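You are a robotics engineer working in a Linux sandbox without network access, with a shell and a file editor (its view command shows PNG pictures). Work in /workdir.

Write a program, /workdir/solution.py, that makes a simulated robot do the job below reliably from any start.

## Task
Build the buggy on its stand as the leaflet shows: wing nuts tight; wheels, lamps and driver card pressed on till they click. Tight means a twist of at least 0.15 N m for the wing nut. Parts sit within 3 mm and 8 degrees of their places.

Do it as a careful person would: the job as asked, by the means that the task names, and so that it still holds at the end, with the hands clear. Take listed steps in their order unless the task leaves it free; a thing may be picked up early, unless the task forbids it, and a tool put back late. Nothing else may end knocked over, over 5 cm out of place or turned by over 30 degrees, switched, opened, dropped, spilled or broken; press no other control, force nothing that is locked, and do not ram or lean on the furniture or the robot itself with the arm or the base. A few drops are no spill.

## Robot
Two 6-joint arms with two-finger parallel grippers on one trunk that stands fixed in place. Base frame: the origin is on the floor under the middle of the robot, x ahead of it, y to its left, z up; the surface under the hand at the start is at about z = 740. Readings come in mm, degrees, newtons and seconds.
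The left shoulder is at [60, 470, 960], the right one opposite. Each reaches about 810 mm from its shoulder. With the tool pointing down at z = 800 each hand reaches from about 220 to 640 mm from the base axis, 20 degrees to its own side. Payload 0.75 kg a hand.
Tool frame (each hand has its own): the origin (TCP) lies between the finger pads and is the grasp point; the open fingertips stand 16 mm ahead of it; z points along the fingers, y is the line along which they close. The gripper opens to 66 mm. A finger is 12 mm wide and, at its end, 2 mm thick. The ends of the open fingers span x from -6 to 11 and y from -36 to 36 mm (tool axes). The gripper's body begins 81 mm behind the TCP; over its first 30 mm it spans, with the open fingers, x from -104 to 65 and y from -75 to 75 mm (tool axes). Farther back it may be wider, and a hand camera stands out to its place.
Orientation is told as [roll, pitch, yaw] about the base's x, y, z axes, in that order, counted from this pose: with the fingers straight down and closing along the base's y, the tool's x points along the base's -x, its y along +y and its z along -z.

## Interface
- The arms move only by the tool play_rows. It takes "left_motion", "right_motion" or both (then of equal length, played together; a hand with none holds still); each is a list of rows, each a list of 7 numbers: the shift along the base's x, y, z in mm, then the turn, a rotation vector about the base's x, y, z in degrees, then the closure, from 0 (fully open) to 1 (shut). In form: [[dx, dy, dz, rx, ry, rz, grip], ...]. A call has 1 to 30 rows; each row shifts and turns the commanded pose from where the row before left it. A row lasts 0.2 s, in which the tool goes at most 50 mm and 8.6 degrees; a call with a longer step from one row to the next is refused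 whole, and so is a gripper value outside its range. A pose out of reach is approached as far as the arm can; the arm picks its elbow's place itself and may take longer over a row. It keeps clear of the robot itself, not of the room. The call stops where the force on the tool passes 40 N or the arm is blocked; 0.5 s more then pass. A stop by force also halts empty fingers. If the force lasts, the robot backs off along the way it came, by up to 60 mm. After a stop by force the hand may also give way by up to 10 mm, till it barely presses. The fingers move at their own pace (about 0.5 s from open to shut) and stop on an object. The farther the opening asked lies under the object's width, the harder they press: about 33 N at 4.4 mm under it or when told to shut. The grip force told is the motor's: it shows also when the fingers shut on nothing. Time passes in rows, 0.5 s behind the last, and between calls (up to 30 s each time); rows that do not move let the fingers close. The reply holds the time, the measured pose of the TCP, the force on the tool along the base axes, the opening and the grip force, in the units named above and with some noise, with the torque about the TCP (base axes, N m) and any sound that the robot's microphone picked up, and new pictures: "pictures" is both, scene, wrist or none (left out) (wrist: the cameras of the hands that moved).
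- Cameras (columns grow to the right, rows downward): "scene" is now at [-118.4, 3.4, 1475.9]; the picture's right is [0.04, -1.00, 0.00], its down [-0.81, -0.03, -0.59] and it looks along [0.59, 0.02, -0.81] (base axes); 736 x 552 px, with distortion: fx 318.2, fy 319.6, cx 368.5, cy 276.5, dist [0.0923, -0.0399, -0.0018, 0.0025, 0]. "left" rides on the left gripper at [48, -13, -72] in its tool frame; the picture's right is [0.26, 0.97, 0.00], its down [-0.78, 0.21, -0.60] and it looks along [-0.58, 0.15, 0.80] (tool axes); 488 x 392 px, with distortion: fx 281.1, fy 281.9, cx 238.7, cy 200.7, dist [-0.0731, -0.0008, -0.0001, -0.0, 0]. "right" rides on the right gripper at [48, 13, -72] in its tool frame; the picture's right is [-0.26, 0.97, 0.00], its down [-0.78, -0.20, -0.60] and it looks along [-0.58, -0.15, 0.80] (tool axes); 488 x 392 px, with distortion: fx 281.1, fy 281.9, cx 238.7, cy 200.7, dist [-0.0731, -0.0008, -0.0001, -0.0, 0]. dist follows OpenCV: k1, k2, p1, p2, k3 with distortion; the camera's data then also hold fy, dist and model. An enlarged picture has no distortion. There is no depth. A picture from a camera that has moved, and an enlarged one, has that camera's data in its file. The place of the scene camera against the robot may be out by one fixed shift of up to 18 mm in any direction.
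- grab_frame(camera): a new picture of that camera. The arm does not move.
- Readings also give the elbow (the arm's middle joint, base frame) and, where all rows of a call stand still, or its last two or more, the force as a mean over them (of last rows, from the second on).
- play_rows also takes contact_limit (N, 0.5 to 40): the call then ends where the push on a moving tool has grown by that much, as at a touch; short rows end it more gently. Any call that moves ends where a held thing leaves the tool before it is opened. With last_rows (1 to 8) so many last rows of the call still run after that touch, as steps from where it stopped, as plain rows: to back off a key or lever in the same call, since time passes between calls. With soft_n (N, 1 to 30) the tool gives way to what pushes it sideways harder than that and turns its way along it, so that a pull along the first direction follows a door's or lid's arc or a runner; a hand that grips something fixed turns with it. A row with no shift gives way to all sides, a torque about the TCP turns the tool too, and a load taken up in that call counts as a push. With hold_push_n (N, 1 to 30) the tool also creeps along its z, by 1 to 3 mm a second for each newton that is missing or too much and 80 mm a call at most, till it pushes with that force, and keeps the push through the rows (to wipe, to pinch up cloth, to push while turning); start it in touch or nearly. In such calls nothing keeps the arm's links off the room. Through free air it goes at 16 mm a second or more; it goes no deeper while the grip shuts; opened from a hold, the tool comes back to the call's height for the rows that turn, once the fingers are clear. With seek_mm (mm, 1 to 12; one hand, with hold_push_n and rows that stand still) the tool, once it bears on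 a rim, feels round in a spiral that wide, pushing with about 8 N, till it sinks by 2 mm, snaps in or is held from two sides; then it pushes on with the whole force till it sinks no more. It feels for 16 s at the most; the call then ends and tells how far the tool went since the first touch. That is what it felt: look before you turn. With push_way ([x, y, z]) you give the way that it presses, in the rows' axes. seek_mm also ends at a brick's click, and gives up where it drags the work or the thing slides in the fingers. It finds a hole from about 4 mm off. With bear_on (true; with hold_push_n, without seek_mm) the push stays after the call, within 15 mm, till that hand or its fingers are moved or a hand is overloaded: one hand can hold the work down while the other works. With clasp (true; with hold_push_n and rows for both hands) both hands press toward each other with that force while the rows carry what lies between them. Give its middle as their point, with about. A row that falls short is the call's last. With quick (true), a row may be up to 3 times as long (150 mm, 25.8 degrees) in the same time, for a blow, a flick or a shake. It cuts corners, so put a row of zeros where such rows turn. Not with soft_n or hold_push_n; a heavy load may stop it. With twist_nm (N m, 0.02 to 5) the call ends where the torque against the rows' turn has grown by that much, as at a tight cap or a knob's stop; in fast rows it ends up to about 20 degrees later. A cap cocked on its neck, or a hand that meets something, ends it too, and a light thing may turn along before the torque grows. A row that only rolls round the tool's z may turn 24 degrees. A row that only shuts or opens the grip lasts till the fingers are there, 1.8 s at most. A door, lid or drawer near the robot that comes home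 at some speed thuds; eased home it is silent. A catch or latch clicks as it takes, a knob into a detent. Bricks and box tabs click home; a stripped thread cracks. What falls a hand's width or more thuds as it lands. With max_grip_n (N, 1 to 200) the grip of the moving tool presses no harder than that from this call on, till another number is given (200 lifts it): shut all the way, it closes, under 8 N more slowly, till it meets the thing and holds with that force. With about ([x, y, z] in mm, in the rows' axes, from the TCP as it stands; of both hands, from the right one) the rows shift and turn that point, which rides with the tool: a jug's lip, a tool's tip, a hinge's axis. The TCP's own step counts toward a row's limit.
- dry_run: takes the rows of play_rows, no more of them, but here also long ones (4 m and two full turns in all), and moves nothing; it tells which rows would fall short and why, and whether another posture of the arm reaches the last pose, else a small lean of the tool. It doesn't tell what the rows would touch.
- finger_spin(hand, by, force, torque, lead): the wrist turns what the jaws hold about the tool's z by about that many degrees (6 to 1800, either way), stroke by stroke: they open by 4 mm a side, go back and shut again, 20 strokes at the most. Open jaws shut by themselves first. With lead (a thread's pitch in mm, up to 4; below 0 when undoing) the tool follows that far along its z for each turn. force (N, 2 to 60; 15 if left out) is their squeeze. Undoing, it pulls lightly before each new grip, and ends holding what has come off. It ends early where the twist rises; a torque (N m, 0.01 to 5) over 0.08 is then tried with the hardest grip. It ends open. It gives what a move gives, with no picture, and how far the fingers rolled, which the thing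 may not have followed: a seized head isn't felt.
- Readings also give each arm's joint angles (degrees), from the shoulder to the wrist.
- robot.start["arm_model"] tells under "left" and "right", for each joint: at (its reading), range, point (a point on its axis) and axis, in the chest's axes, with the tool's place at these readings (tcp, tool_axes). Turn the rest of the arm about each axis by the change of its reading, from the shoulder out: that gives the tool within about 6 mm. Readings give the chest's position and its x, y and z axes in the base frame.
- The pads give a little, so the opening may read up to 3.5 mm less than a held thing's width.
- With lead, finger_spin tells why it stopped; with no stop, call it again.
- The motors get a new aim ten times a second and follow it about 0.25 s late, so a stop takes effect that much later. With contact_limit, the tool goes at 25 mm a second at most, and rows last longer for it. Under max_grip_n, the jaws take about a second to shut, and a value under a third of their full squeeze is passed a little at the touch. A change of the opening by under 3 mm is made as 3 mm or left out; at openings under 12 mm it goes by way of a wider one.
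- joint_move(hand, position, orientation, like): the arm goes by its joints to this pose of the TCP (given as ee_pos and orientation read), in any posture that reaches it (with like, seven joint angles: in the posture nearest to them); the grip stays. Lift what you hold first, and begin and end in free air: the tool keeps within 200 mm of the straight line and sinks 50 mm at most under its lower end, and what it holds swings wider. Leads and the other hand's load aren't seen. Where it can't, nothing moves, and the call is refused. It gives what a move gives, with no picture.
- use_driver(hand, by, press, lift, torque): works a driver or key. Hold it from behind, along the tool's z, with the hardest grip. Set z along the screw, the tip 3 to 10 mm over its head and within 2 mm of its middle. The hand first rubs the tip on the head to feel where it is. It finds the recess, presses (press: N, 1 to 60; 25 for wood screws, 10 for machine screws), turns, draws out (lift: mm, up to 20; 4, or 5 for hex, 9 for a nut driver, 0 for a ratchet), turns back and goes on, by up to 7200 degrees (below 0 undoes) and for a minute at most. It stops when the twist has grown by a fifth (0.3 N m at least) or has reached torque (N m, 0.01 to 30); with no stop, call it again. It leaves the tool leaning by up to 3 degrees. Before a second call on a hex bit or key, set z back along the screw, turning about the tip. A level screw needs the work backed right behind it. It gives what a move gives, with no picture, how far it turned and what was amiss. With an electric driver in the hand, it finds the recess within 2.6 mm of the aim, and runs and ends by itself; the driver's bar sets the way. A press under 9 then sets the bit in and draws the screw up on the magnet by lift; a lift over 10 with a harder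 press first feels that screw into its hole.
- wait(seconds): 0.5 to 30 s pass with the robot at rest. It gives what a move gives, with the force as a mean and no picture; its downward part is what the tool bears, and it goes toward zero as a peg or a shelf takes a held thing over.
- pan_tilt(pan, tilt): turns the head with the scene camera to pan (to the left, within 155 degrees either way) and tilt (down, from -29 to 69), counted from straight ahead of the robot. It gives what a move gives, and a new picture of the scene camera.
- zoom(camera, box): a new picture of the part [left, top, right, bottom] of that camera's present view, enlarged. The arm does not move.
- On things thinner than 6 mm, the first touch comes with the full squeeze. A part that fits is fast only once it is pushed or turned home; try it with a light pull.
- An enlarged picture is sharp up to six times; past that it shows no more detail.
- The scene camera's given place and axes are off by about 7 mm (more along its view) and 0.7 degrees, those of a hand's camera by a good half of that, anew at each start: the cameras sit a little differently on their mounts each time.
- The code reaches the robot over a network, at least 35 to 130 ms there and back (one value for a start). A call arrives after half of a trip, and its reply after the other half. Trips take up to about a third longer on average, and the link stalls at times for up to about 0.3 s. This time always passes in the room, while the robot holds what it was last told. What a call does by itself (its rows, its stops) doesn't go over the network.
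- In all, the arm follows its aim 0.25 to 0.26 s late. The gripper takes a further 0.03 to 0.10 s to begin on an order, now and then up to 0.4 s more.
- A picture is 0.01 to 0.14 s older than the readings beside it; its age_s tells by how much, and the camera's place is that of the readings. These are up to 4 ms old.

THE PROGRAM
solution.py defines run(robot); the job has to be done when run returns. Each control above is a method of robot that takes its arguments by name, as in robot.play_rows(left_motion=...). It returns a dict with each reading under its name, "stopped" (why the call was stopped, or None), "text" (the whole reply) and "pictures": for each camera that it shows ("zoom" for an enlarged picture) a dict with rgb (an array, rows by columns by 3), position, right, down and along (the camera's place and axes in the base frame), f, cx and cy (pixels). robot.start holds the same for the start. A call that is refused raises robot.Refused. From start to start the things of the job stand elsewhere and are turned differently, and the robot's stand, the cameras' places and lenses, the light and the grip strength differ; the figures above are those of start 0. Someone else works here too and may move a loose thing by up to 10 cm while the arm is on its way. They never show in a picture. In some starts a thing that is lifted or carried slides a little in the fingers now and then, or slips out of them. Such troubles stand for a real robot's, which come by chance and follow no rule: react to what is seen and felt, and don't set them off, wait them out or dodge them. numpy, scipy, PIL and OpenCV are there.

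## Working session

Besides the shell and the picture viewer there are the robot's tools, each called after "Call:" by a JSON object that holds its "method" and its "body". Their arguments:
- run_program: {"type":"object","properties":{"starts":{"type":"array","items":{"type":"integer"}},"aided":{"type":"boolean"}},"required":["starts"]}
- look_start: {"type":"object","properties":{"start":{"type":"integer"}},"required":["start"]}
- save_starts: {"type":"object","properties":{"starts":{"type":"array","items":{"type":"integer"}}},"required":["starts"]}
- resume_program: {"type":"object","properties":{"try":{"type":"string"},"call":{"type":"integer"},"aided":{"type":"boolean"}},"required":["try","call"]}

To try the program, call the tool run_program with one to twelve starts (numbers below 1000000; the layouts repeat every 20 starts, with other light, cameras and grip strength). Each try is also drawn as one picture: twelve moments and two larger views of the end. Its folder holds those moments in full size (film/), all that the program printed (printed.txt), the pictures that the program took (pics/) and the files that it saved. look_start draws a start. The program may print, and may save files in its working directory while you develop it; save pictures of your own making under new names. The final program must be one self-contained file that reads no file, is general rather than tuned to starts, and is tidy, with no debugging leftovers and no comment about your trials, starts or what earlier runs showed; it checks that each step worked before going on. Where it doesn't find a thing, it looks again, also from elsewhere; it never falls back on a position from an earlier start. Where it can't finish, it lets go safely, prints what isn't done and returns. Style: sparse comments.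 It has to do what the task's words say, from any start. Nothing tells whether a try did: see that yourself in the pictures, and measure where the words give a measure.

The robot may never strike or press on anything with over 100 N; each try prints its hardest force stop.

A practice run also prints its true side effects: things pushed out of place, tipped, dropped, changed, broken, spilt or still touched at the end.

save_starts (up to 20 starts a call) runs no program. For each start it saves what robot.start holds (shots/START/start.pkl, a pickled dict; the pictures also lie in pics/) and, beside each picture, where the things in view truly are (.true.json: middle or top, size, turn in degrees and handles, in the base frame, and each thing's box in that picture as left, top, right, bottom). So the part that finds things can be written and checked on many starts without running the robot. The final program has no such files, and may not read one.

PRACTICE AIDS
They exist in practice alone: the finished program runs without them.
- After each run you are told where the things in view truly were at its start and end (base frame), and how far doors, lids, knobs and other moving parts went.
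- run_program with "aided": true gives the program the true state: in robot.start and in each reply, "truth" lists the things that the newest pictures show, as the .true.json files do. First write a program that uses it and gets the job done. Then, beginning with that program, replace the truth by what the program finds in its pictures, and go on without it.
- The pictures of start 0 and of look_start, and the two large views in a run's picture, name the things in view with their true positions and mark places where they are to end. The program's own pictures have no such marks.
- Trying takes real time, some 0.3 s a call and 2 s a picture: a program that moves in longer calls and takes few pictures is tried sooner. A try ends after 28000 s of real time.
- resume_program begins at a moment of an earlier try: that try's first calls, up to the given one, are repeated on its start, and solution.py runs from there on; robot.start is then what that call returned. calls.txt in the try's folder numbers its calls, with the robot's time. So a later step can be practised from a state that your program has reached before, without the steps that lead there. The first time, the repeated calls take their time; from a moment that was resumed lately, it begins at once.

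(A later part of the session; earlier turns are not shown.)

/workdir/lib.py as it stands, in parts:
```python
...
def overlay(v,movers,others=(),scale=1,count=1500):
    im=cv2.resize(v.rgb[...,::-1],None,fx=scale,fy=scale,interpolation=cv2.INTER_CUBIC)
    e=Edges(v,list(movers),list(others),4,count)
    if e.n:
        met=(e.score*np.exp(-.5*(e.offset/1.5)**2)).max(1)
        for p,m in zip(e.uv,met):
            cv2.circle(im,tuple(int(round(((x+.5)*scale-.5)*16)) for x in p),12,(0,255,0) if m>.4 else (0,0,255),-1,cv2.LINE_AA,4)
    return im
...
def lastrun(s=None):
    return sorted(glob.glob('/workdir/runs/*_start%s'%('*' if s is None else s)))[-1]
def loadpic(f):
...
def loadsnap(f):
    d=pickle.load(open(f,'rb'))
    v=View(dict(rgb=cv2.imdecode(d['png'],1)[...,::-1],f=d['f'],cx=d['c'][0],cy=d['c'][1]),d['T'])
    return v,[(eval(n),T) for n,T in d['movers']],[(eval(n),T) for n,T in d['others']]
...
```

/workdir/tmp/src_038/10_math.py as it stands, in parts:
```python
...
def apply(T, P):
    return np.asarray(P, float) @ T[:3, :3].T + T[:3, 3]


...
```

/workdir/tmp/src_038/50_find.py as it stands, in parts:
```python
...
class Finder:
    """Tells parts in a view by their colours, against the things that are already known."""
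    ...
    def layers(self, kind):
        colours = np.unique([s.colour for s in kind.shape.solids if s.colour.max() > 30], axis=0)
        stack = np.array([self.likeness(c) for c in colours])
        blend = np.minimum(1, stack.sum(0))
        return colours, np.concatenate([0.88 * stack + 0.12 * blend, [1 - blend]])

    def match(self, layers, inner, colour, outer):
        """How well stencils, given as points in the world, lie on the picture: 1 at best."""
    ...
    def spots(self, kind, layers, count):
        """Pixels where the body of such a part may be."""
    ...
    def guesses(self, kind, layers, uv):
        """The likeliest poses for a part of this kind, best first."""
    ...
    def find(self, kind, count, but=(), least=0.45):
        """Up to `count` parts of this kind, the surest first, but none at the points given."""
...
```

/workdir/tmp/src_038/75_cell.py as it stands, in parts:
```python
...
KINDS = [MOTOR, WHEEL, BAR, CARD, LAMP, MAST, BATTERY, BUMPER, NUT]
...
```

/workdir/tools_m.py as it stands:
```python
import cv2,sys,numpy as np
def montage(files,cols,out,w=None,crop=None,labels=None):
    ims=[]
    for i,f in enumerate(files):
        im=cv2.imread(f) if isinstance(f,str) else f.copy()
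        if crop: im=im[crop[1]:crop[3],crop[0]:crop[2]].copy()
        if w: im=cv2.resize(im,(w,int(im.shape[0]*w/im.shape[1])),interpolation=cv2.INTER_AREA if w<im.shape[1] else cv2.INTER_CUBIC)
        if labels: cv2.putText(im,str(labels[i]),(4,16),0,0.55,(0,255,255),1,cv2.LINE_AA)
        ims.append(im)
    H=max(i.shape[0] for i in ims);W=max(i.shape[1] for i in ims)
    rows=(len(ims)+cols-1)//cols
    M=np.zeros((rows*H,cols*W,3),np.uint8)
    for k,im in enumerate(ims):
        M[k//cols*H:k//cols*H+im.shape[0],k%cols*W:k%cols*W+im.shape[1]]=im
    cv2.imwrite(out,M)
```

View /workdir/tmp/a.png

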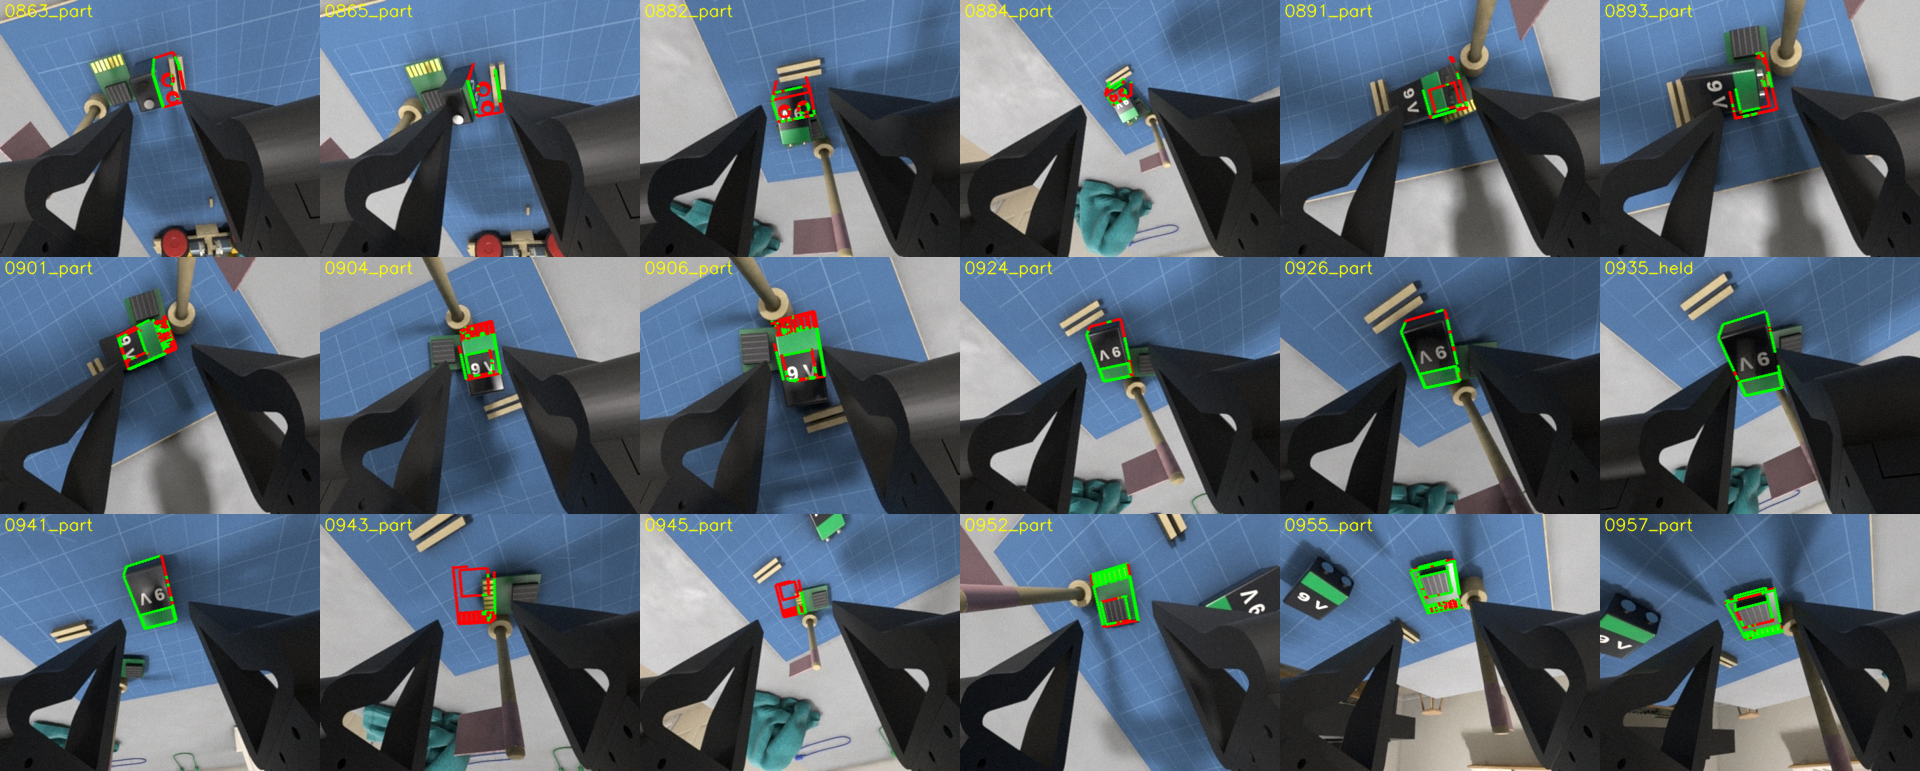

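```bash
cd /workdir && cat src/50_find.py
```

```text
# ---------------------------------------------------------------- finding things

def tones(rgb):
    return np.log(np.asarray(rgb, np.float32) + np.float32(BLACK)) @ TONE.T.astype(np.float32)


def mosaic(pics):
    """One view from enlarged pictures that the same camera took without moving."""
    f = max(p['f'] for p in pics)
    spans = [(f / p['f'], vec(p['cx'], p['cy']), vec(*p['rgb'].shape[1::-1])) for p in pics]
    centre = np.max([c * k for k, c, _ in spans], 0)
    size = tuple(int(n) for n in centre + np.max([(wh - c) * k for k, c, wh in spans], 0))
    rgb, valid = np.zeros(size[::-1] + (3,), np.uint8), np.zeros(size[::-1], np.uint8)
    for p, (k, c, _) in zip(pics, spans):
        A = np.c_[np.eye(2) * k, centre - c * k]
        here = cv2.warpAffine(np.ones(p['rgb'].shape[:2], np.uint8), A, size, flags=cv2.INTER_NEAREST) > 0
        rgb[here] = cv2.warpAffine(np.ascontiguousarray(p['rgb']), A, size, borderMode=cv2.BORDER_REPLICATE)[here]
        valid[here] = 1
    view = View(dict(pics[0], rgb=rgb, f=f, cx=centre[0], cy=centre[1]))
    view.valid = valid
    return view


def mat_pose(view):
    """The board's pose in the frame of the view, from the largest blue patch; None if there is no such patch."""
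    tone = tones(view.smooth)
    blue = (tone[..., 1] < -0.2) & (np.abs(tone[..., 2]) < 0.25 * -tone[..., 1])
    blue = cv2.morphologyEx(blue.astype(np.uint8), cv2.MORPH_OPEN, np.ones((3, 3), np.uint8))
    outlines = cv2.findContours(blue, cv2.RETR_EXTERNAL, cv2.CHAIN_APPROX_SIMPLE)[0]
    if not outlines:
        return None
    P = view.on_level(max(outlines, key=cv2.contourArea)[:, 0].astype(float), MAT_HEIGHT)
    centre, size, yaw = cv2.minAreaRect(P[:, :2].astype(np.float32))
    if np.abs(np.sort(size) / (2 * MAT) - 1).max() > 0.15:
        return None
    return pose((*centre, MAT_HEIGHT), rot(Z * ((yaw + (90 if size[0] > size[1] else 0) + 90) % 180 - 90)))


def heights(things, xy, sign=1):
    """The level of the things' top (or, with sign -1, underside) at these places."""
    eye = vec(*xy.mean(0), sign * 1e6)
    rays = np.c_[xy, np.zeros(len(xy))] - eye
    rays /= np.linalg.norm(rays, axis=1)[:, None]
    return eye[2] + rays[:, 2] * cast(things, eye, rays)[0]


def lying(kind, rest, at, yaw):
    return pose(at, about_z(yaw)) @ kind.rests[rest]


def settle(kind, T, things):
    """The pose in which a part let go near T comes to lie on the things, and whether it lies on one level."""
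    centre = apply(T, kind.shape.solids[0].centre)
    rest = max(kind.rests, key=lambda R: R[2, :3] @ T[2, :3])
    up = T[:3, :3] @ rest[2, :3]
    T = motion(np.r_[0, 0, 0, unit(np.cross(up, Z)) * angle(up, Z)], centre) @ T
    T = shifted(T, -Z * apply(T, kind.shape.points)[:, 2].min())
    if kind is MAST and T[2, 2] > 0.9:
        return T, True
    t = np.arange(-kind.shape.radius, kind.shape.radius, 1.5)
    xy = np.stack(np.meshgrid(t, t), -1).reshape(-1, 2) + apply(T, kind.shape.centre)[:2]
    under = heights([(kind.shape, T)], xy, -1)
    xy, under = xy[under < 1e3], under[under < 1e3]
    floor = np.maximum(heights(things, xy), TABLE_Z)
    rise, arms = floor - under, xy - centre[:2]
    low = floor[under < 1.5]
    if np.ptp(low) < 0.5 and rise.max() < low.max() + 0.1:
        return shifted(T, Z * low.max()), True
    best = linprog([1, 0, 0], -np.c_[np.ones(len(xy)), arms], -rise, bounds=[(None, None), (-0.3, 0.3), (-0.3, 0.3)]).x
    return motion(np.r_[0, 0, best[0], best[2] / RAD, -best[1] / RAD, 0], centre * (1, 1, 0)) @ T, False


def leeway(kind, level, shift, turn):
    """How a part at rest may differ from its pose."""
    tip = 2.0 if kind in (NUT, CARD, MAST) else 0.15
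    return spread((shift, shift, 0.1), (tip, tip, turn)) if level else spread((shift, shift, 1.0), (2.5, 2.5, turn))


class Part:
    """A part of the kit, and how sure it is that it lies at T."""
    SURE = 0.62

    def __init__(self, kind, T, sure):
        self.kind, self.T, self.sure, self.seat = kind, T, sure, None

    @property
    def centre(self):
        return apply(self.T, self.kind.shape.centre)


class Finder:
    """Tells parts in a view by their colours, against the things that are already known."""

    def __init__(self, view, known, near, radius):
        self.view, self.known, self.maps = view, list(known), {}
        scale = view.f / norm(view.T[:3, 3] - near)
        self.step = step = max(1, int(scale / 0.62))
        self.scale = scale / step
        self.tone = tones(view.smooth[::step, ::step])
        self.uv = np.stack(np.meshgrid(np.arange(0, view.w, step), np.arange(0, view.h, step)), -1).astype(float)
        size = self.tone.shape[:2]
        self.rays = view.rays(self.uv.reshape(-1, 2))
        self.depth, colour, who = cast(self.known, view.T[:3, 3], self.rays)
        colour[who < 0] = TABLE
        expect = tones(colour).reshape(*size, 3)
        seen = (view.valid[::step, ::step] > 0) & (who >= 0).reshape(size)
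        self.floor = view.on_level(self.uv.reshape(-1, 2), 0).reshape(*size, 3)
        self.field = (self.rays[:, 2] < -0.2).reshape(size) & (np.linalg.norm(self.floor[..., :2] - near[:2], axis=-1) < radius)
        flats = [seen & (np.abs(colour - c).sum(1) < 1).reshape(size) for c in (BLUE, TABLE)]
        off, rim = self.tone - expect, (np.abs(self.floor[..., :2]) < MAT + 45).all(-1)
        casts = [np.median(off[m & rim], 0) for m in flats if (m & rim).sum() > 200] or [np.zeros(3)]
        self.tone -= casts[-1]
        expect[flats[0]] += casts[0] - casts[-1]
        off = self.tone - expect
        plain = ((flats[0] | flats[1]) & (np.abs(off) < (0.4, 0.1, 0.07)).all(-1)).astype(np.float32)
        self.tone[..., 0] -= cv2.blur(off[..., 0] * plain, (61, 61)) / (cv2.blur(plain, (61, 61)) + 0.02)
        self.usual = np.zeros(size, np.float32)
        for shift in ((0, 0), (1, 0), (-1, 0), (0, 1), (0, -1)):
            off = self.tone - np.roll(expect, shift, (0, 1))
            shade = np.clip(-off[..., 0], 0, None)
            width = np.where(flats[0] | flats[1], 1.0, 2.0)
            misfit = (off[..., 1] ** 2 / (0.07 + 0.1 * shade) ** 2 + off[..., 2] ** 2 / 0.05 ** 2) / width ** 2
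            light = 12 / width ** 2 * np.exp(-0.5 * (off[..., 0] / 0.07 / width) ** 2) + 0.4 * np.exp(-(shade / 0.8) ** 2) * (shade > 0)
            self.usual = np.maximum(self.usual, light * np.exp(-0.5 * misfit))
        self.usual[~seen] = 1.0

    def likeness(self, colour):
        """For each pixel, the chance that it shows this colour and not what is known to be there."""
        key = tuple(colour)
        if key not in self.maps:
            want = tones(colour * 0.85)
            width = vec(0.38, 0.1, 0.06) + vec(0, 0.2, 0.14) * norm(want[1:])
            self.maps[key] = np.exp((self.tone - want) ** 2 @ (-0.5 / width ** 2).astype(np.float32))
        return self.maps[key] / (self.maps[key] + self.usual + 0.04)

    def stencil(self, kind, T):
        """Points on the seen side of a part, with their colours, and points just outside its outline."""
        eye, centre, r = self.view.T[:3, 3], apply(T, kind.shape.centre), kind.shape.radius + 5
        ahead = unit(centre - eye)
        u = unit(np.cross(ahead, self.view.T[:3, 0]))
        gap = max(1.2, r / 22)
        t = np.arange(-r, r, gap)
        plane = (centre + t[:, None, None] * u + t[:, None] * np.cross(ahead, u)).reshape(-1, 3)
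        rays = (plane - eye) / np.linalg.norm(plane - eye, axis=1)[:, None]
        dist, colour, who = cast([(kind.shape, T)], eye, rays, shade=0)
        away = cv2.distanceTransform((who < 0).reshape(len(t), -1).astype(np.uint8), cv2.DIST_L2, 3).ravel() * gap
        inner, outer = np.nonzero((who == 0) & (colour.max(1) > 30))[0], np.nonzero((away > 2) & (away < 2.3 + 1.3 * gap))[0]
        inner, outer = [i[np.linspace(0, len(i) - 1, min(n, len(i))).astype(int)] for i, n in ((inner, 80), (outer, 50))]
        return eye + rays[inner] * dist[inner, None], colour[inner], plane[outer]

    def layers(self, kind):
        colours = np.unique([s.colour for s in kind.shape.solids if s.colour.max() > 30], axis=0)
        stack = np.array([self.likeness(c) for c in colours])
        blend = np.minimum(1, stack.sum(0))
        return colours, np.concatenate([0.88 * stack + 0.12 * blend, [1 - blend]])

    def match(self, layers, inner, colour, outer):
        """How well stencils, given as points in the world, lie on the picture: 1 at best."""
        colours, stack = layers
        which = np.r_[np.abs(colour[:, None] - colours).sum(2).argmin(1), np.full(outer.shape[-2], len(colours))]
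        uv = np.rint(self.view.project(np.concatenate([inner, outer], -2))[0] / self.step).astype(int)
        value = stack[which, np.clip(uv[..., 1], 0, stack.shape[1] - 1), np.clip(uv[..., 0], 0, stack.shape[2] - 1)]
        members = which[:, None] == np.arange(len(stack))
        counts = members.sum(0)
        means = value @ members / np.maximum(counts, 1)
        return np.exp(np.log(0.05 + means[..., :-1]) @ counts[:-1] / max(len(colour), 1)) * (0.25 + 0.75 * means[..., -1] ** 2)

    def spots(self, kind, layers, count):
        """Pixels where the body of such a part may be."""
        x, y = apply(inv(dict(self.known)[TABLE_TOP]), self.floor).transpose(2, 0, 1)[:2]
        reach = (x > -MAT[0] - 55) & (x < MAT[0] + np.where(abs(y) > 270, 130, 35)) & (abs(y) < MAT[1] + 200)
        reach = self.field & (reach | (np.abs(self.floor[..., :2]) < MAT + 20).all(-1))
        r = int(kind.shape.radius * self.scale)
        colours, stack = layers
        share = (self.stencil(kind, kind.rests[-1])[1][:, None] == colours).all(2).mean(0)
        tint = np.exp(sum(w * np.log(cv2.blur(layer, (r | 1,) * 2) + 0.01) for w, layer in zip(share, stack)))
        tint = cv2.GaussianBlur((tint * cv2.blur(stack[-1], (4 * r | 1,) * 2) ** 3).astype(np.float32), (0, 0), r / 4) * reach
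        size = np.sort(kind.shape.his[0] - kind.shape.los[0])[1] * self.scale
        body, found = cv2.blur(1 - stack[-1], (int(0.6 * size) | 1,) * 2), []
        body[(self.uv / self.step % max(1, round(size / 7))).any(-1)] = 0
        for _ in range(count + 7):
            away = np.linalg.norm(self.uv - self.uv.reshape(-1, 2)[tint.argmax()], axis=-1) / self.step
            here = (away < r + 2) & (body > 0.3) & reach
            found.append(self.uv[here][np.argsort(-body[here])[:150]])
            tint[away < r + 2] = 0
        return np.concatenate(found)

    def guesses(self, kind, layers, uv):
        """The likeliest poses for a part of this kind, best first."""
        found, eye = [], self.view.T[:3, 3]
        for rest, R in enumerate(kind.rests):
            height = apply(R, kind.shape.solids[0].centre)[2]
            floor = np.maximum(heights(self.known[:1], self.view.on_level(uv, height)[:, :2]), TABLE_Z).clip(max=0)
            at = self.view.on_level(uv, height + floor) - Z * height
            if kind is MAST and R[2, 2] > 0.9:
                at = MAST_HOLDER[None]
            bearing = np.arctan2(at[:, 1] - eye[1], at[:, 0] - eye[0])
            middle = np.argsort(bearing)[len(at) // 2]
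            spins = Rotation.from_rotvec(np.outer(bearing[middle] - bearing, Z)).as_matrix()
            upright = [S for S in kind.twins if R[2, :3] @ S[:3, :3] @ R[2, :3] > 0.99]
            for yaw in np.arange(0, 360 / len(upright), 15 if kind.shape.radius < 40 else 7.5):
                inner, colour, outer = self.stencil(kind, lying(kind, rest, at[middle], yaw))
                value = self.match(layers, (inner - at[middle]) @ spins + at[:, None], colour,
                                   (outer - at[middle]) @ spins + at[:, None])
                if kind in (BAR, BUMPER) and rest == 2:
                    # Only the board's edge can prop a plank up.
                    value *= abs((np.abs(at[:, :2]) - MAT).max(1) - 6) < 8
                for _ in range(5):
                    i = value.argmax()
                    found.append((value[i], rest, at[i], yaw + (bearing[i] - bearing[middle]) / RAD))
                    value[np.linalg.norm(at - at[i], axis=1) < 14] = 0
        found.sort(key=lambda g: -g[0])
        return [(v, lying(kind, rest, at, yaw)) for v, rest, at, yaw in found if v > max(0.15, 0.4 * found[0][0])]

    def judge(self, kind, layers, T):
        """How sure it is that a part lies near T, and the pose that fits best."""
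        eye = self.view.T[:3, 3]
        steps = np.linspace(-1, 1, 17)
        for size in (0.3, 0.3, 0.12):
            S, level = settle(kind, T, self.known)
            old, new = apply(T, kind.shape.centre), apply(S, kind.shape.centre)
            centre = old + (old - eye) * (new[2] - old[2]) / (old[2] - eye[2])
            T = shifted(S, centre - new)
            inner, colour, outer = self.stencil(kind, T)
            best, reach = np.zeros(3), size * (kind.shape.radius + 5)
            for way in [vec(*a[:2] * reach, 0) for a in T[:3, :3].T if abs(a[2]) < 0.8] + [Z * 10]:
                moves = best + np.outer(steps, way)
                spins = Rotation.from_rotvec(np.outer(-moves[:, 2] * RAD, Z)).as_matrix()
                at = centre + moves[:, None] * (1, 1, 0)
                value = self.match(layers, (inner - centre) @ spins + at, colour, (outer - centre) @ spins + at)
                best = moves[(value - 0.01 * steps ** 2).argmax()]
            T = motion(vec(*best[:2], 0, 0, 0, best[2]), centre) @ T
        T, level = settle(kind, T, self.known)
        fit = track([self.view], [(kind.shape, T)], self.known, apply(T, kind.shape.centre), leeway(kind, level, 1.5, 5), 120)
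        T = fit.M @ T
        return math.sqrt(self.match(layers, *self.stencil(kind, T)) * (0.2 + 0.8 * fit.quality)), T

    def take(self, kind, T):
        """Counts a found part among the known things."""
        self.known.append((kind.shape, T))
        covered = cast([(kind.shape, T)], self.view.T[:3, 3], self.rays)[2].reshape(self.usual.shape) == 0
        self.usual[cv2.dilate(covered.astype(np.uint8), np.ones((3, 3), np.uint8)) > 0] = 8

    def find(self, kind, count, but=(), least=0.45):
        """Up to `count` parts of this kind, the surest first, but none at the points given."""
        layers = self.layers(kind)
        uv = self.spots(kind, layers, count + len(but))
        guesses = self.guesses(kind, layers, uv) if len(uv) else []
        judged, apart = [], max(14.0, 0.7 * kind.shape.radius)
        taken = list(but) + [apply(T, shape.centre) for shape, T in self.known if shape is kind.shape]
        while guesses and len(judged) < count + 3:
            spot = apply(guesses[0][1], kind.shape.centre)
            here = [norm(apply(T, kind.shape.centre) - spot) < apart for _, T in guesses]
            rivals = []
            for (value, T), same in zip(guesses, here):
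                if same and value > 0.65 * guesses[0][0] and len(rivals) < 6 and all(kind.turn(T, U) > 20 for U in rivals):
                    rivals.append(T)
            judged.append(max((self.judge(kind, layers, T) for T in rivals), key=lambda j: j[0]))
            guesses = [g for g, same in zip(guesses, here) if not same]
        found = []
        self.last = getattr(self, 'last', [])  #dev
        for sure, T in sorted(judged, key=lambda j: -j[0]):
            centre = apply(T, kind.shape.centre)
            if len(found) < count and sure > least and all(norm(centre - p) > 0.8 * apart for p in taken):
                self.take(kind, T)
                found.append(Part(kind, T, sure))
                taken.append(centre)
                self.last.append((kind.name, sure))  #dev
            elif sure > 0.42: self.last.append(('_', sure))  #dev
        return found
```

```bash
cd /workdir && cat src/30_vision.py; cat > t74.py <<'E'
import glob,re,collections,numpy as np
R=collections.defaultdict(list)
for f in sorted(glob.glob('runs/03[6-9]_*/log.txt')+glob.glob('runs/04*/log.txt')):
    q={}
    for l in open(f):
        m=re.match(r'(\d+) \S+ part (.*) \[(.*)\] (\S+) (\S+) (\S+)',l)
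        if m: q[int(m[1])]=max(q.get(int(m[1]),0),float(m[4])); kind=m[2]
        m=re.match(r'(\d+) \S+ width (\S+) (\S+)',l)
        if m:
            ok=-4.5<float(m[2])-float(m[3])<2.5; k=sorted(q)[-2:]
            R[kind].append((q[k[0]],q[k[1]],ok))
for k,v in R.items():
    v=np.array(v); g=v[v[:,2]>0]
    print(k,len(g),'over',np.sort(g[:,0])[:4],np.median(g[:,0]),'near',np.sort(g[:,1])[:4],np.median(g[:,1]),'bad',v[v[:,2]==0,:2].tolist())
E
./r t74.py
```

```text
# ---------------------------------------------------------------- vision

# Brightness counts for less than hue, so that shadows make weak edges.
TONE = np.array([[0.29, 0.29, 0.29], [0.71, 0.0, -0.71], [-0.41, 0.82, -0.41]])
BLACK = 14.0


def camera_pose(pic):
    u, _, vt = np.linalg.svd(np.array([pic['right'], pic['down'], pic['along']], float).T)
    return pose(pic['position'], u @ vt)


class View:
    """A picture without distortion, and the pose T of its camera."""

    def __init__(self, pic, T=None):
        rgb = np.ascontiguousarray(pic['rgb'])
        self.h, self.w = rgb.shape[:2]
        self.f, self.c = float(pic['f']), vec(pic['cx'], pic['cy'])
        self.valid = np.ones((self.h, self.w), np.uint8)
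        if pic.get('dist') is not None:
            K = np.array([[self.f, 0, self.c[0]], [0, pic.get('fy', self.f), self.c[1]], [0, 0, 1]])
            new = np.array([[self.f, 0, self.c[0]], [0, self.f, self.c[1]], [0, 0, 1]])
            maps = cv2.initUndistortRectifyMap(K, vec(*pic['dist']), None, new, (self.w, self.h), cv2.CV_32FC1)
            rgb = cv2.remap(rgb, *maps, cv2.INTER_CUBIC, borderMode=cv2.BORDER_REPLICATE)
            self.valid = cv2.remap(self.valid, *maps, cv2.INTER_NEAREST)
        self.rgb = rgb
        self.smooth = cv2.GaussianBlur(rgb.astype(np.float32), (0, 0), 0.8)
        self.T = camera_pose(pic) if T is None else T

    def project(self, P):
        Q = (np.asarray(P, float) - self.T[:3, 3]) @ self.T[:3, :3]
        return Q[..., :2] * self.f / np.maximum(Q[..., 2:], 1e-3) + self.c, Q[..., 2]

    def rays(self, uv):
        D = np.c_[(np.atleast_2d(uv) - self.c) / self.f, np.ones(len(np.atleast_2d(uv)))]
        return D / np.linalg.norm(D, axis=1)[:, None] @ self.T[:3, :3].T

    def on_level(self, uv, z):
        D = self.rays(uv)
        return self.T[:3, 3] + D * ((z - self.T[2, 3]) / D[:, 2])[:, None]

    def inside(self, uv, margin=0):
        return ((uv >= margin) & (uv <= vec(self.w, self.h) - 1 - margin)).all(-1)

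    def sample(self, uv):
        uv = np.asarray(uv, np.float32)
        return cv2.remap(self.smooth, uv[..., 0], uv[..., 1], cv2.INTER_LINEAR, borderMode=cv2.BORDER_REPLICATE)


class Edges:
    """Visible edge points of the movers in a view, and how well each fits at every sideways offset."""

    def __init__(self, view, movers, others, reach, count):
        self.view, self.n = view, 0
        eye = view.T[:3, 3]
        rows = []
        for k, (s, T) in enumerate(movers):
            to = apply(inv(T), eye) - s.a
            f1, f2 = (to * s.n1).sum(1) > 0, (to * s.n2).sum(1) > 0
            i = np.nonzero(np.where(s.smooth, f1 != f2, f1 | f2))[0]
            rows.append(np.c_[apply(T, s.a[i]), apply(T, s.b[i]), s.trust[i], s.line[i], np.full(len(i), k), i])
        E = np.concatenate(rows)
        (ua, za), (ub, zb) = view.project(E[:, :3]), view.project(E[:, 3:6])
        keep = (za > 15) & (zb > 15) & (view.inside(ua) | view.inside(ub) | view.inside((ua + ub) / 2))
        E, along = E[keep], (ub - ua)[keep]
        length = np.linalg.norm(along, axis=1)
        share = length * np.where(E[:, 7], 0.5, 1.0)
        if share.sum() < 30:
            return
        ends = np.cumsum(share)
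        gap = max(2.5, ends[-1] / (2 * count))
        at = np.arange(gap / 2, ends[-1], gap)
        i = np.searchsorted(ends, at)
        part = 1 - (ends[i] - at) / share[i]
        E, tangent = E[i], along[i] / length[i, None]
        P = E[:, :3] + (E[:, 3:6] - E[:, :3]) * part[:, None]
        uv, depth = view.project(P)
        normal = tangent[:, ::-1] * (1, -1)
        line = E[:, 7] > 0
        off = np.where(line, 3.0, 1.3)[:, None] * normal
        dist, colour, who = cast(movers + others, eye, view.rays(np.r_[uv, uv - off, uv + off]))
        n = len(P)
        tone = np.log(colour + BLACK) @ TONE.T
        expect = tone[2 * n:] - tone[n:2 * n]
        strength = np.linalg.norm(expect, axis=1)
        own = (who[n:2 * n] == E[:, 8]) | (who[2 * n:] == E[:, 8])
        shiny = np.array([s.shiny for s, _ in movers])[E[:, 8].astype(int)]
        keep = view.inside(uv, 3) & own & (dist[:n] > np.linalg.norm(P - eye, axis=1) - 0.4)
        keep &= np.where(line, (strength < 0.05) & (depth < 2.2 * view.f), (strength > 0.1) | shiny)
        keep[keep] = view.valid[uv[keep, 1].astype(int), uv[keep, 0].astype(int)] > 0
        self.n = int(keep.sum())
        if not self.n:
            return
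        self.P, self.uv, self.normal, self.line = P[keep], uv[keep], normal[keep], line[keep]
        self.owner, self.edge, self.part = E[keep, 8].astype(int), E[keep, 9].astype(int), part[keep]
        self.reach = reach
        self.shiny = shiny[keep]
        strength[keep] = np.where(self.shiny, np.where(who[n:2 * n] == who[2 * n:], 0.4, 0.55)[keep], strength[keep])
        self.weight = E[keep, 6] * np.where(self.line, 0.8, np.minimum(1, strength[keep] / 0.55) ** 2)
        self.rate(tangent[keep], expect[keep], strength[keep], depth[keep])

    def rate(self, tangent, expect, strength, depth):
        steps = np.arange(-self.reach - 4, self.reach + 5)
        grid = self.uv[:, None] + steps[:, None] * self.normal[:, None]
        rgb = sum(self.view.sample(grid + t * tangent[:, None]) for t in (-1.5, 0, 1.5)) / 3 + BLACK
        way = expect / np.maximum(strength, 1e-6)[:, None]
        log = np.log(rgb)
        jump = (log[:, 6:-2] - log[:, 2:-6]) @ TONE.T
        good = np.einsum('nsc,nc->ns', jump, way)
        size = np.linalg.norm(jump, axis=2) + 1e-6
        score = np.minimum(1, np.maximum(good, 0) / np.clip(0.45 * strength, 0.1, 0.5)[:, None]) * (good / size) ** 2
        mix = (way @ TONE)[:, None] / (rgb[:, 6:-2] + rgb[:, 2:-6])
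        d = rgb[:, 2:] - rgb[:, :-2]
        left, mid, right = [(d[:, 2 + j:d.shape[1] - 4 + j] * mix).sum(2) for j in range(3)]
        if self.shiny.any():
            # Bare metal may look bright or dark.
            score[self.shiny] = np.minimum(1, size[self.shiny] / 0.4)
            slope = np.linalg.norm((d / (rgb[:, 2:] + rgb[:, :-2]) ** 0.5)[self.shiny] @ TONE.T, axis=2)
            left[self.shiny], mid[self.shiny], right[self.shiny] = [slope[:, 2 + j:slope.shape[1] - 4 + j] for j in range(3)]
        if self.line.any():
            grey = log[self.line] @ vec(0.45, 0.4, 0.15)
            m = grey.shape[1]
            wide = (self.view.f / depth[self.line] > 3)[:, None]
            rise = np.where(wide, grey[:, 4:-4] - np.maximum(grey[:, :-8], grey[:, 8:]),
                            grey[:, 4:-4] - np.maximum(grey[:, 2:-6], grey[:, 6:-2]))
            score[self.line] = np.clip((rise - 0.008) / 0.04, 0, 1)
            left[self.line], mid[self.line], right[self.line] = [grey[:, 3 + j:m - 5 + j] for j in range(3)]
        peak = (mid >= left) & (mid > right) & self.view.inside(grid[:, 4:-4], 1)
        self.score = np.where(peak, score, 0).astype(np.float32)
        self.offset = steps[4:-4] + np.clip(0.5 * (right - left) / np.maximum(2 * mid - left - right, 1e-9), -0.5, 0.5)

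    def slopes(self):
        """Sideways picture motion of each point, in pixels for a shift along the world's axes."""
        v = self.view
        Q = (self.P - v.T[:3, 3]) @ v.T[:3, :3]
        return np.c_[self.normal, -(self.normal * Q[:, :2]).sum(1) / Q[:, 2]] * (v.f / Q[:, 2:]) @ v.T[:3, :3].T

    def jacobian(self, about):
        g = self.slopes()
        return np.c_[g, np.cross(self.P - about, g) * RAD]


def search(score, weight, J, start, rng):
    """The best of many guesses z (in prior deviations) for edges that move by J (z - start)."""
    reach = score.shape[1] // 2
    rows = np.arange(len(J))[:, None] * (2 * reach + 3)
    scale = np.sqrt((J ** 2).sum(1) @ weight / weight.sum())
    best, size = start[None], np.eye(6)
    _, sv, vt = np.linalg.svd(J * np.sqrt(weight / weight.sum())[:, None], full_matrices=False)
    for blur, guesses in ((max(scale / 4, 1.5), 1500), (max(scale / 8, 1.2), 900), (max(scale / 16, 1.0), 900), (1.0, 600)):
        k = np.exp(-0.5 * (np.arange(-reach, reach + 1)[:, None] - np.arange(-reach, reach + 1)) ** 2 / blur ** 2)
        soft = np.minimum(score @ k.astype(np.float32), 1)
        soft = np.pad((soft - soft.mean(1, keepdims=True)) * weight[:, None].astype(np.float32), ((0, 0), (1, 1))).ravel()
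        for _ in range(2):
            z = np.r_[best, best[rng.integers(len(best), size=guesses)] + rng.normal(size=(guesses, 6)) @ size]
            at = np.clip(np.rint(J @ (z - start).T), -reach - 1, reach + 1).astype(int) + reach + 1
            value = soft[rows + at].sum(0) / weight.sum() - 0.004 * (z ** 2).sum(1)
            best = z[np.argsort(-value)[:12]]
            size = np.minimum(0.7, 0.8 * blur / np.maximum(sv, 1e-9))[:, None] * vt
    return best[0]


class Fit:
    def __init__(self, M, quality=0.0, points=0, cov=None):
        self.M, self.quality, self.points, self.cov = M, quality, points, cov


def track(views, movers, others, about, prior, count=500, wide=True, z=np.zeros(6)):
    """The motion M of the movers that best lays their edges on the views; prior is a covariance root."""
    rng = np.random.default_rng(0)
    fit = Fit(np.eye(4), cov=prior @ prior.T)
    for stage in range(0 if wide else 1, 3):
        d = prior @ z
        M = motion(d, about)
        moved = [(s, M @ T) for s, T in movers]
        reach = 6
        if stage == 0:
            eye = views[0].T[:3, 3]
            far = max(40.0, min(norm(apply(T, s.centre) - eye) for s, T in movers))
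            arm = min(max(norm(apply(T, s.centre) - about) + s.radius for s, T in movers), far)
            sway = np.abs(prior[:3]).max() + np.abs(prior[3:]).max() * RAD * arm
            reach = int(np.clip(3 * sway * max(v.f for v in views) / far, 8, 90))
        found = [e for e in (Edges(v, moved, others, reach, count) for v in views) if e.n]
        if sum(e.n for e in found) < 12:
            return fit
        J = np.concatenate([e.jacobian(about + d[:3]) for e in found]) @ prior
        score, offset, weight = [np.concatenate([getattr(e, k) for e in found]) for k in ('score', 'offset', 'weight')]
        start = z.copy()
        if stage == 0:
            z = search(score, weight, J, start, rng)
        rows = np.arange(len(J))
        for width in ((3.0, 2.0, 1.5), (2.5, 1.5, 1.0, 1.0), (1.2, 0.9, 0.8))[stage]:
            miss = offset - (J @ (z - start))[:, None]
            pull = score * np.exp(-0.5 * (miss / width) ** 2)
            pick = pull.argmax(1)
            w = pull[rows, pick] * weight
            # Errors of neighbouring points are alike, so many points count as few.
            w = w * min(1.0, 60 / max(w.sum(), 1e-6)) / 0.6 ** 2
            H = J.T @ (J * w[:, None]) + np.eye(6)
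            z = z + np.linalg.solve(H, J.T @ (w * miss[rows, pick]) - z)
        met = (score * np.exp(-0.5 * (miss / 1.5) ** 2)).max(1)
        fit = Fit(motion(prior @ z, about), float(met @ weight / weight.sum()), float(weight.sum()),
                  prior @ np.linalg.inv(H) @ prior.T)
    return fit
motor 36 over [0.68 0.68 0.69 0.7 ] 0.755 near [0.69 0.69 0.69 0.71] 0.78 bad []
clamp bar 16 over [0.5  0.52 0.53 0.54] 0.575 near [0.5  0.5  0.52 0.52] 0.57 bad []
wing nut 25 over [0.69 0.71 0.71 0.72] 0.75 near [0.67 0.67 0.7  0.71] 0.77 bad []
wheel 32 over [0.65 0.67 0.67 0.67] 0.71 near [0.61 0.61 0.62 0.62] 0.68 bad []
bumper 16 over [0.49 0.59 0.63 0.63] 0.675 near [0.54 0.56 0.65 0.65] 0.68 bad []
lamp 33 over [0.46 0.79 0.8  0.81] 0.9 near [0.73 0.74 0.76 0.77] 0.84 bad []
driver card 20 over [0.75 0.75 0.77 0.77] 0.83 near [0.74 0.75 0.75 0.75] 0.82 bad [[0.81, 0.81], [0.74, 0.72], [0.46, 0.5]]
battery 18 over [0.66 0.67 0.72 0.73] 0.795 near [0.68 0.69 0.75 0.75] 0.8 bad [[0.45, 0.52]]
flag mast 13 over [0.42 0.45 0.76 0.78] 0.81 near [0.45 0.54 0.72 0.74] 0.78 bad []
```

```bash
cd /workdir && cat > t75.py <<'E'
from lib import *
import time
ims=[]
for a in sys.argv[1:]:
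    v,m,o=loadsnap(glob.glob('/workdir/runs/'+a+'*')[0])
    kind=[k for k in KINDS if k.shape is m[0][0]][0]; c=apply(m[0][1],kind.shape.centre)
    t=time.time(); F=Finder(v,o,c,120); L=F.layers(kind); uv=F.spots(kind,L,1); g=F.guesses(kind,L,uv) if len(uv) else []
    print(a,kind.name,c,len(uv),[(round(x,2),apply(T,kind.shape.centre).round()) for x,T in g[:3]])
    r=F.find(kind,1,least=0.1); print('   ',getattr(F,'last'),[p.centre for p in r],'%.1fs'%(time.time()-t))
    im=overlay(v,[(kind.shape,p.T) for p in r] or m,o)
    for p in uv: im[int(p[1]),int(p[0])]=(0,255,255)
    ims.append(im)
    for layer in L[1]: ims.append(cv2.cvtColor(cv2.resize(np.uint8(layer*255),(v.w,v.h),interpolation=0),cv2.COLOR_GRAY2BGR))
    print('   ',L[0].tolist())
montage([cv2.resize(i,None,fx=.75,fy=.75) for i in ims],5,'/workdir/tmp/a.png')
E
./r t75.py 038_start78/dbg/0863 038_start78/dbg/0943 038_start78/dbg/0945
```

```text
038_start78/dbg/0863 battery [  43.64 -357.85   23.78] 631 [(np.float64(0.48), array([  64., -356.,   13.])), (np.float64(0.46), array([  64., -350.,   13.])), (np.float64(0.45), array([  60., -354.,   24.]))]
    [('battery', 0.3182987854071018)] [array([ -55.82, -313.07,   13.12])] 1.1s
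    [[30.0, 36.0, 48.0], [30.0, 115.0, 70.0], [130.0, 128.0, 126.0]]
038_start78/dbg/0943 driver card [  84.3  -349.02    5.94] 198 [(np.float64(0.54), array([  94., -325.,   10.])), (np.float64(0.48), array([  96., -325.,    6.])), (np.float64(0.48), array([  92., -324.,    6.]))]
    [('driver card', 0.12148565128838672)] [array([  40.65, -316.47,    7.34])] 0.4s
    [[55.0, 120.0, 75.0], [66.0, 66.0, 72.0], [225.0, 185.0, 70.0]]
038_start78/dbg/0945 driver card [  78.83 -347.14    5.94] 346 [(np.float64(0.7), array([  94., -326.,    6.])), (np.float64(0.63), array([  93., -325.,   10.])), (np.float64(0.55), array([  95., -322.,   10.]))]
    [('driver card', 0.25148214679756936)] [array([  21.55, -290.65,   30.96])] 1.0s
    [[55.0, 120.0, 75.0], [66.0, 66.0, 72.0], [225.0, 185.0, 70.0]]
```

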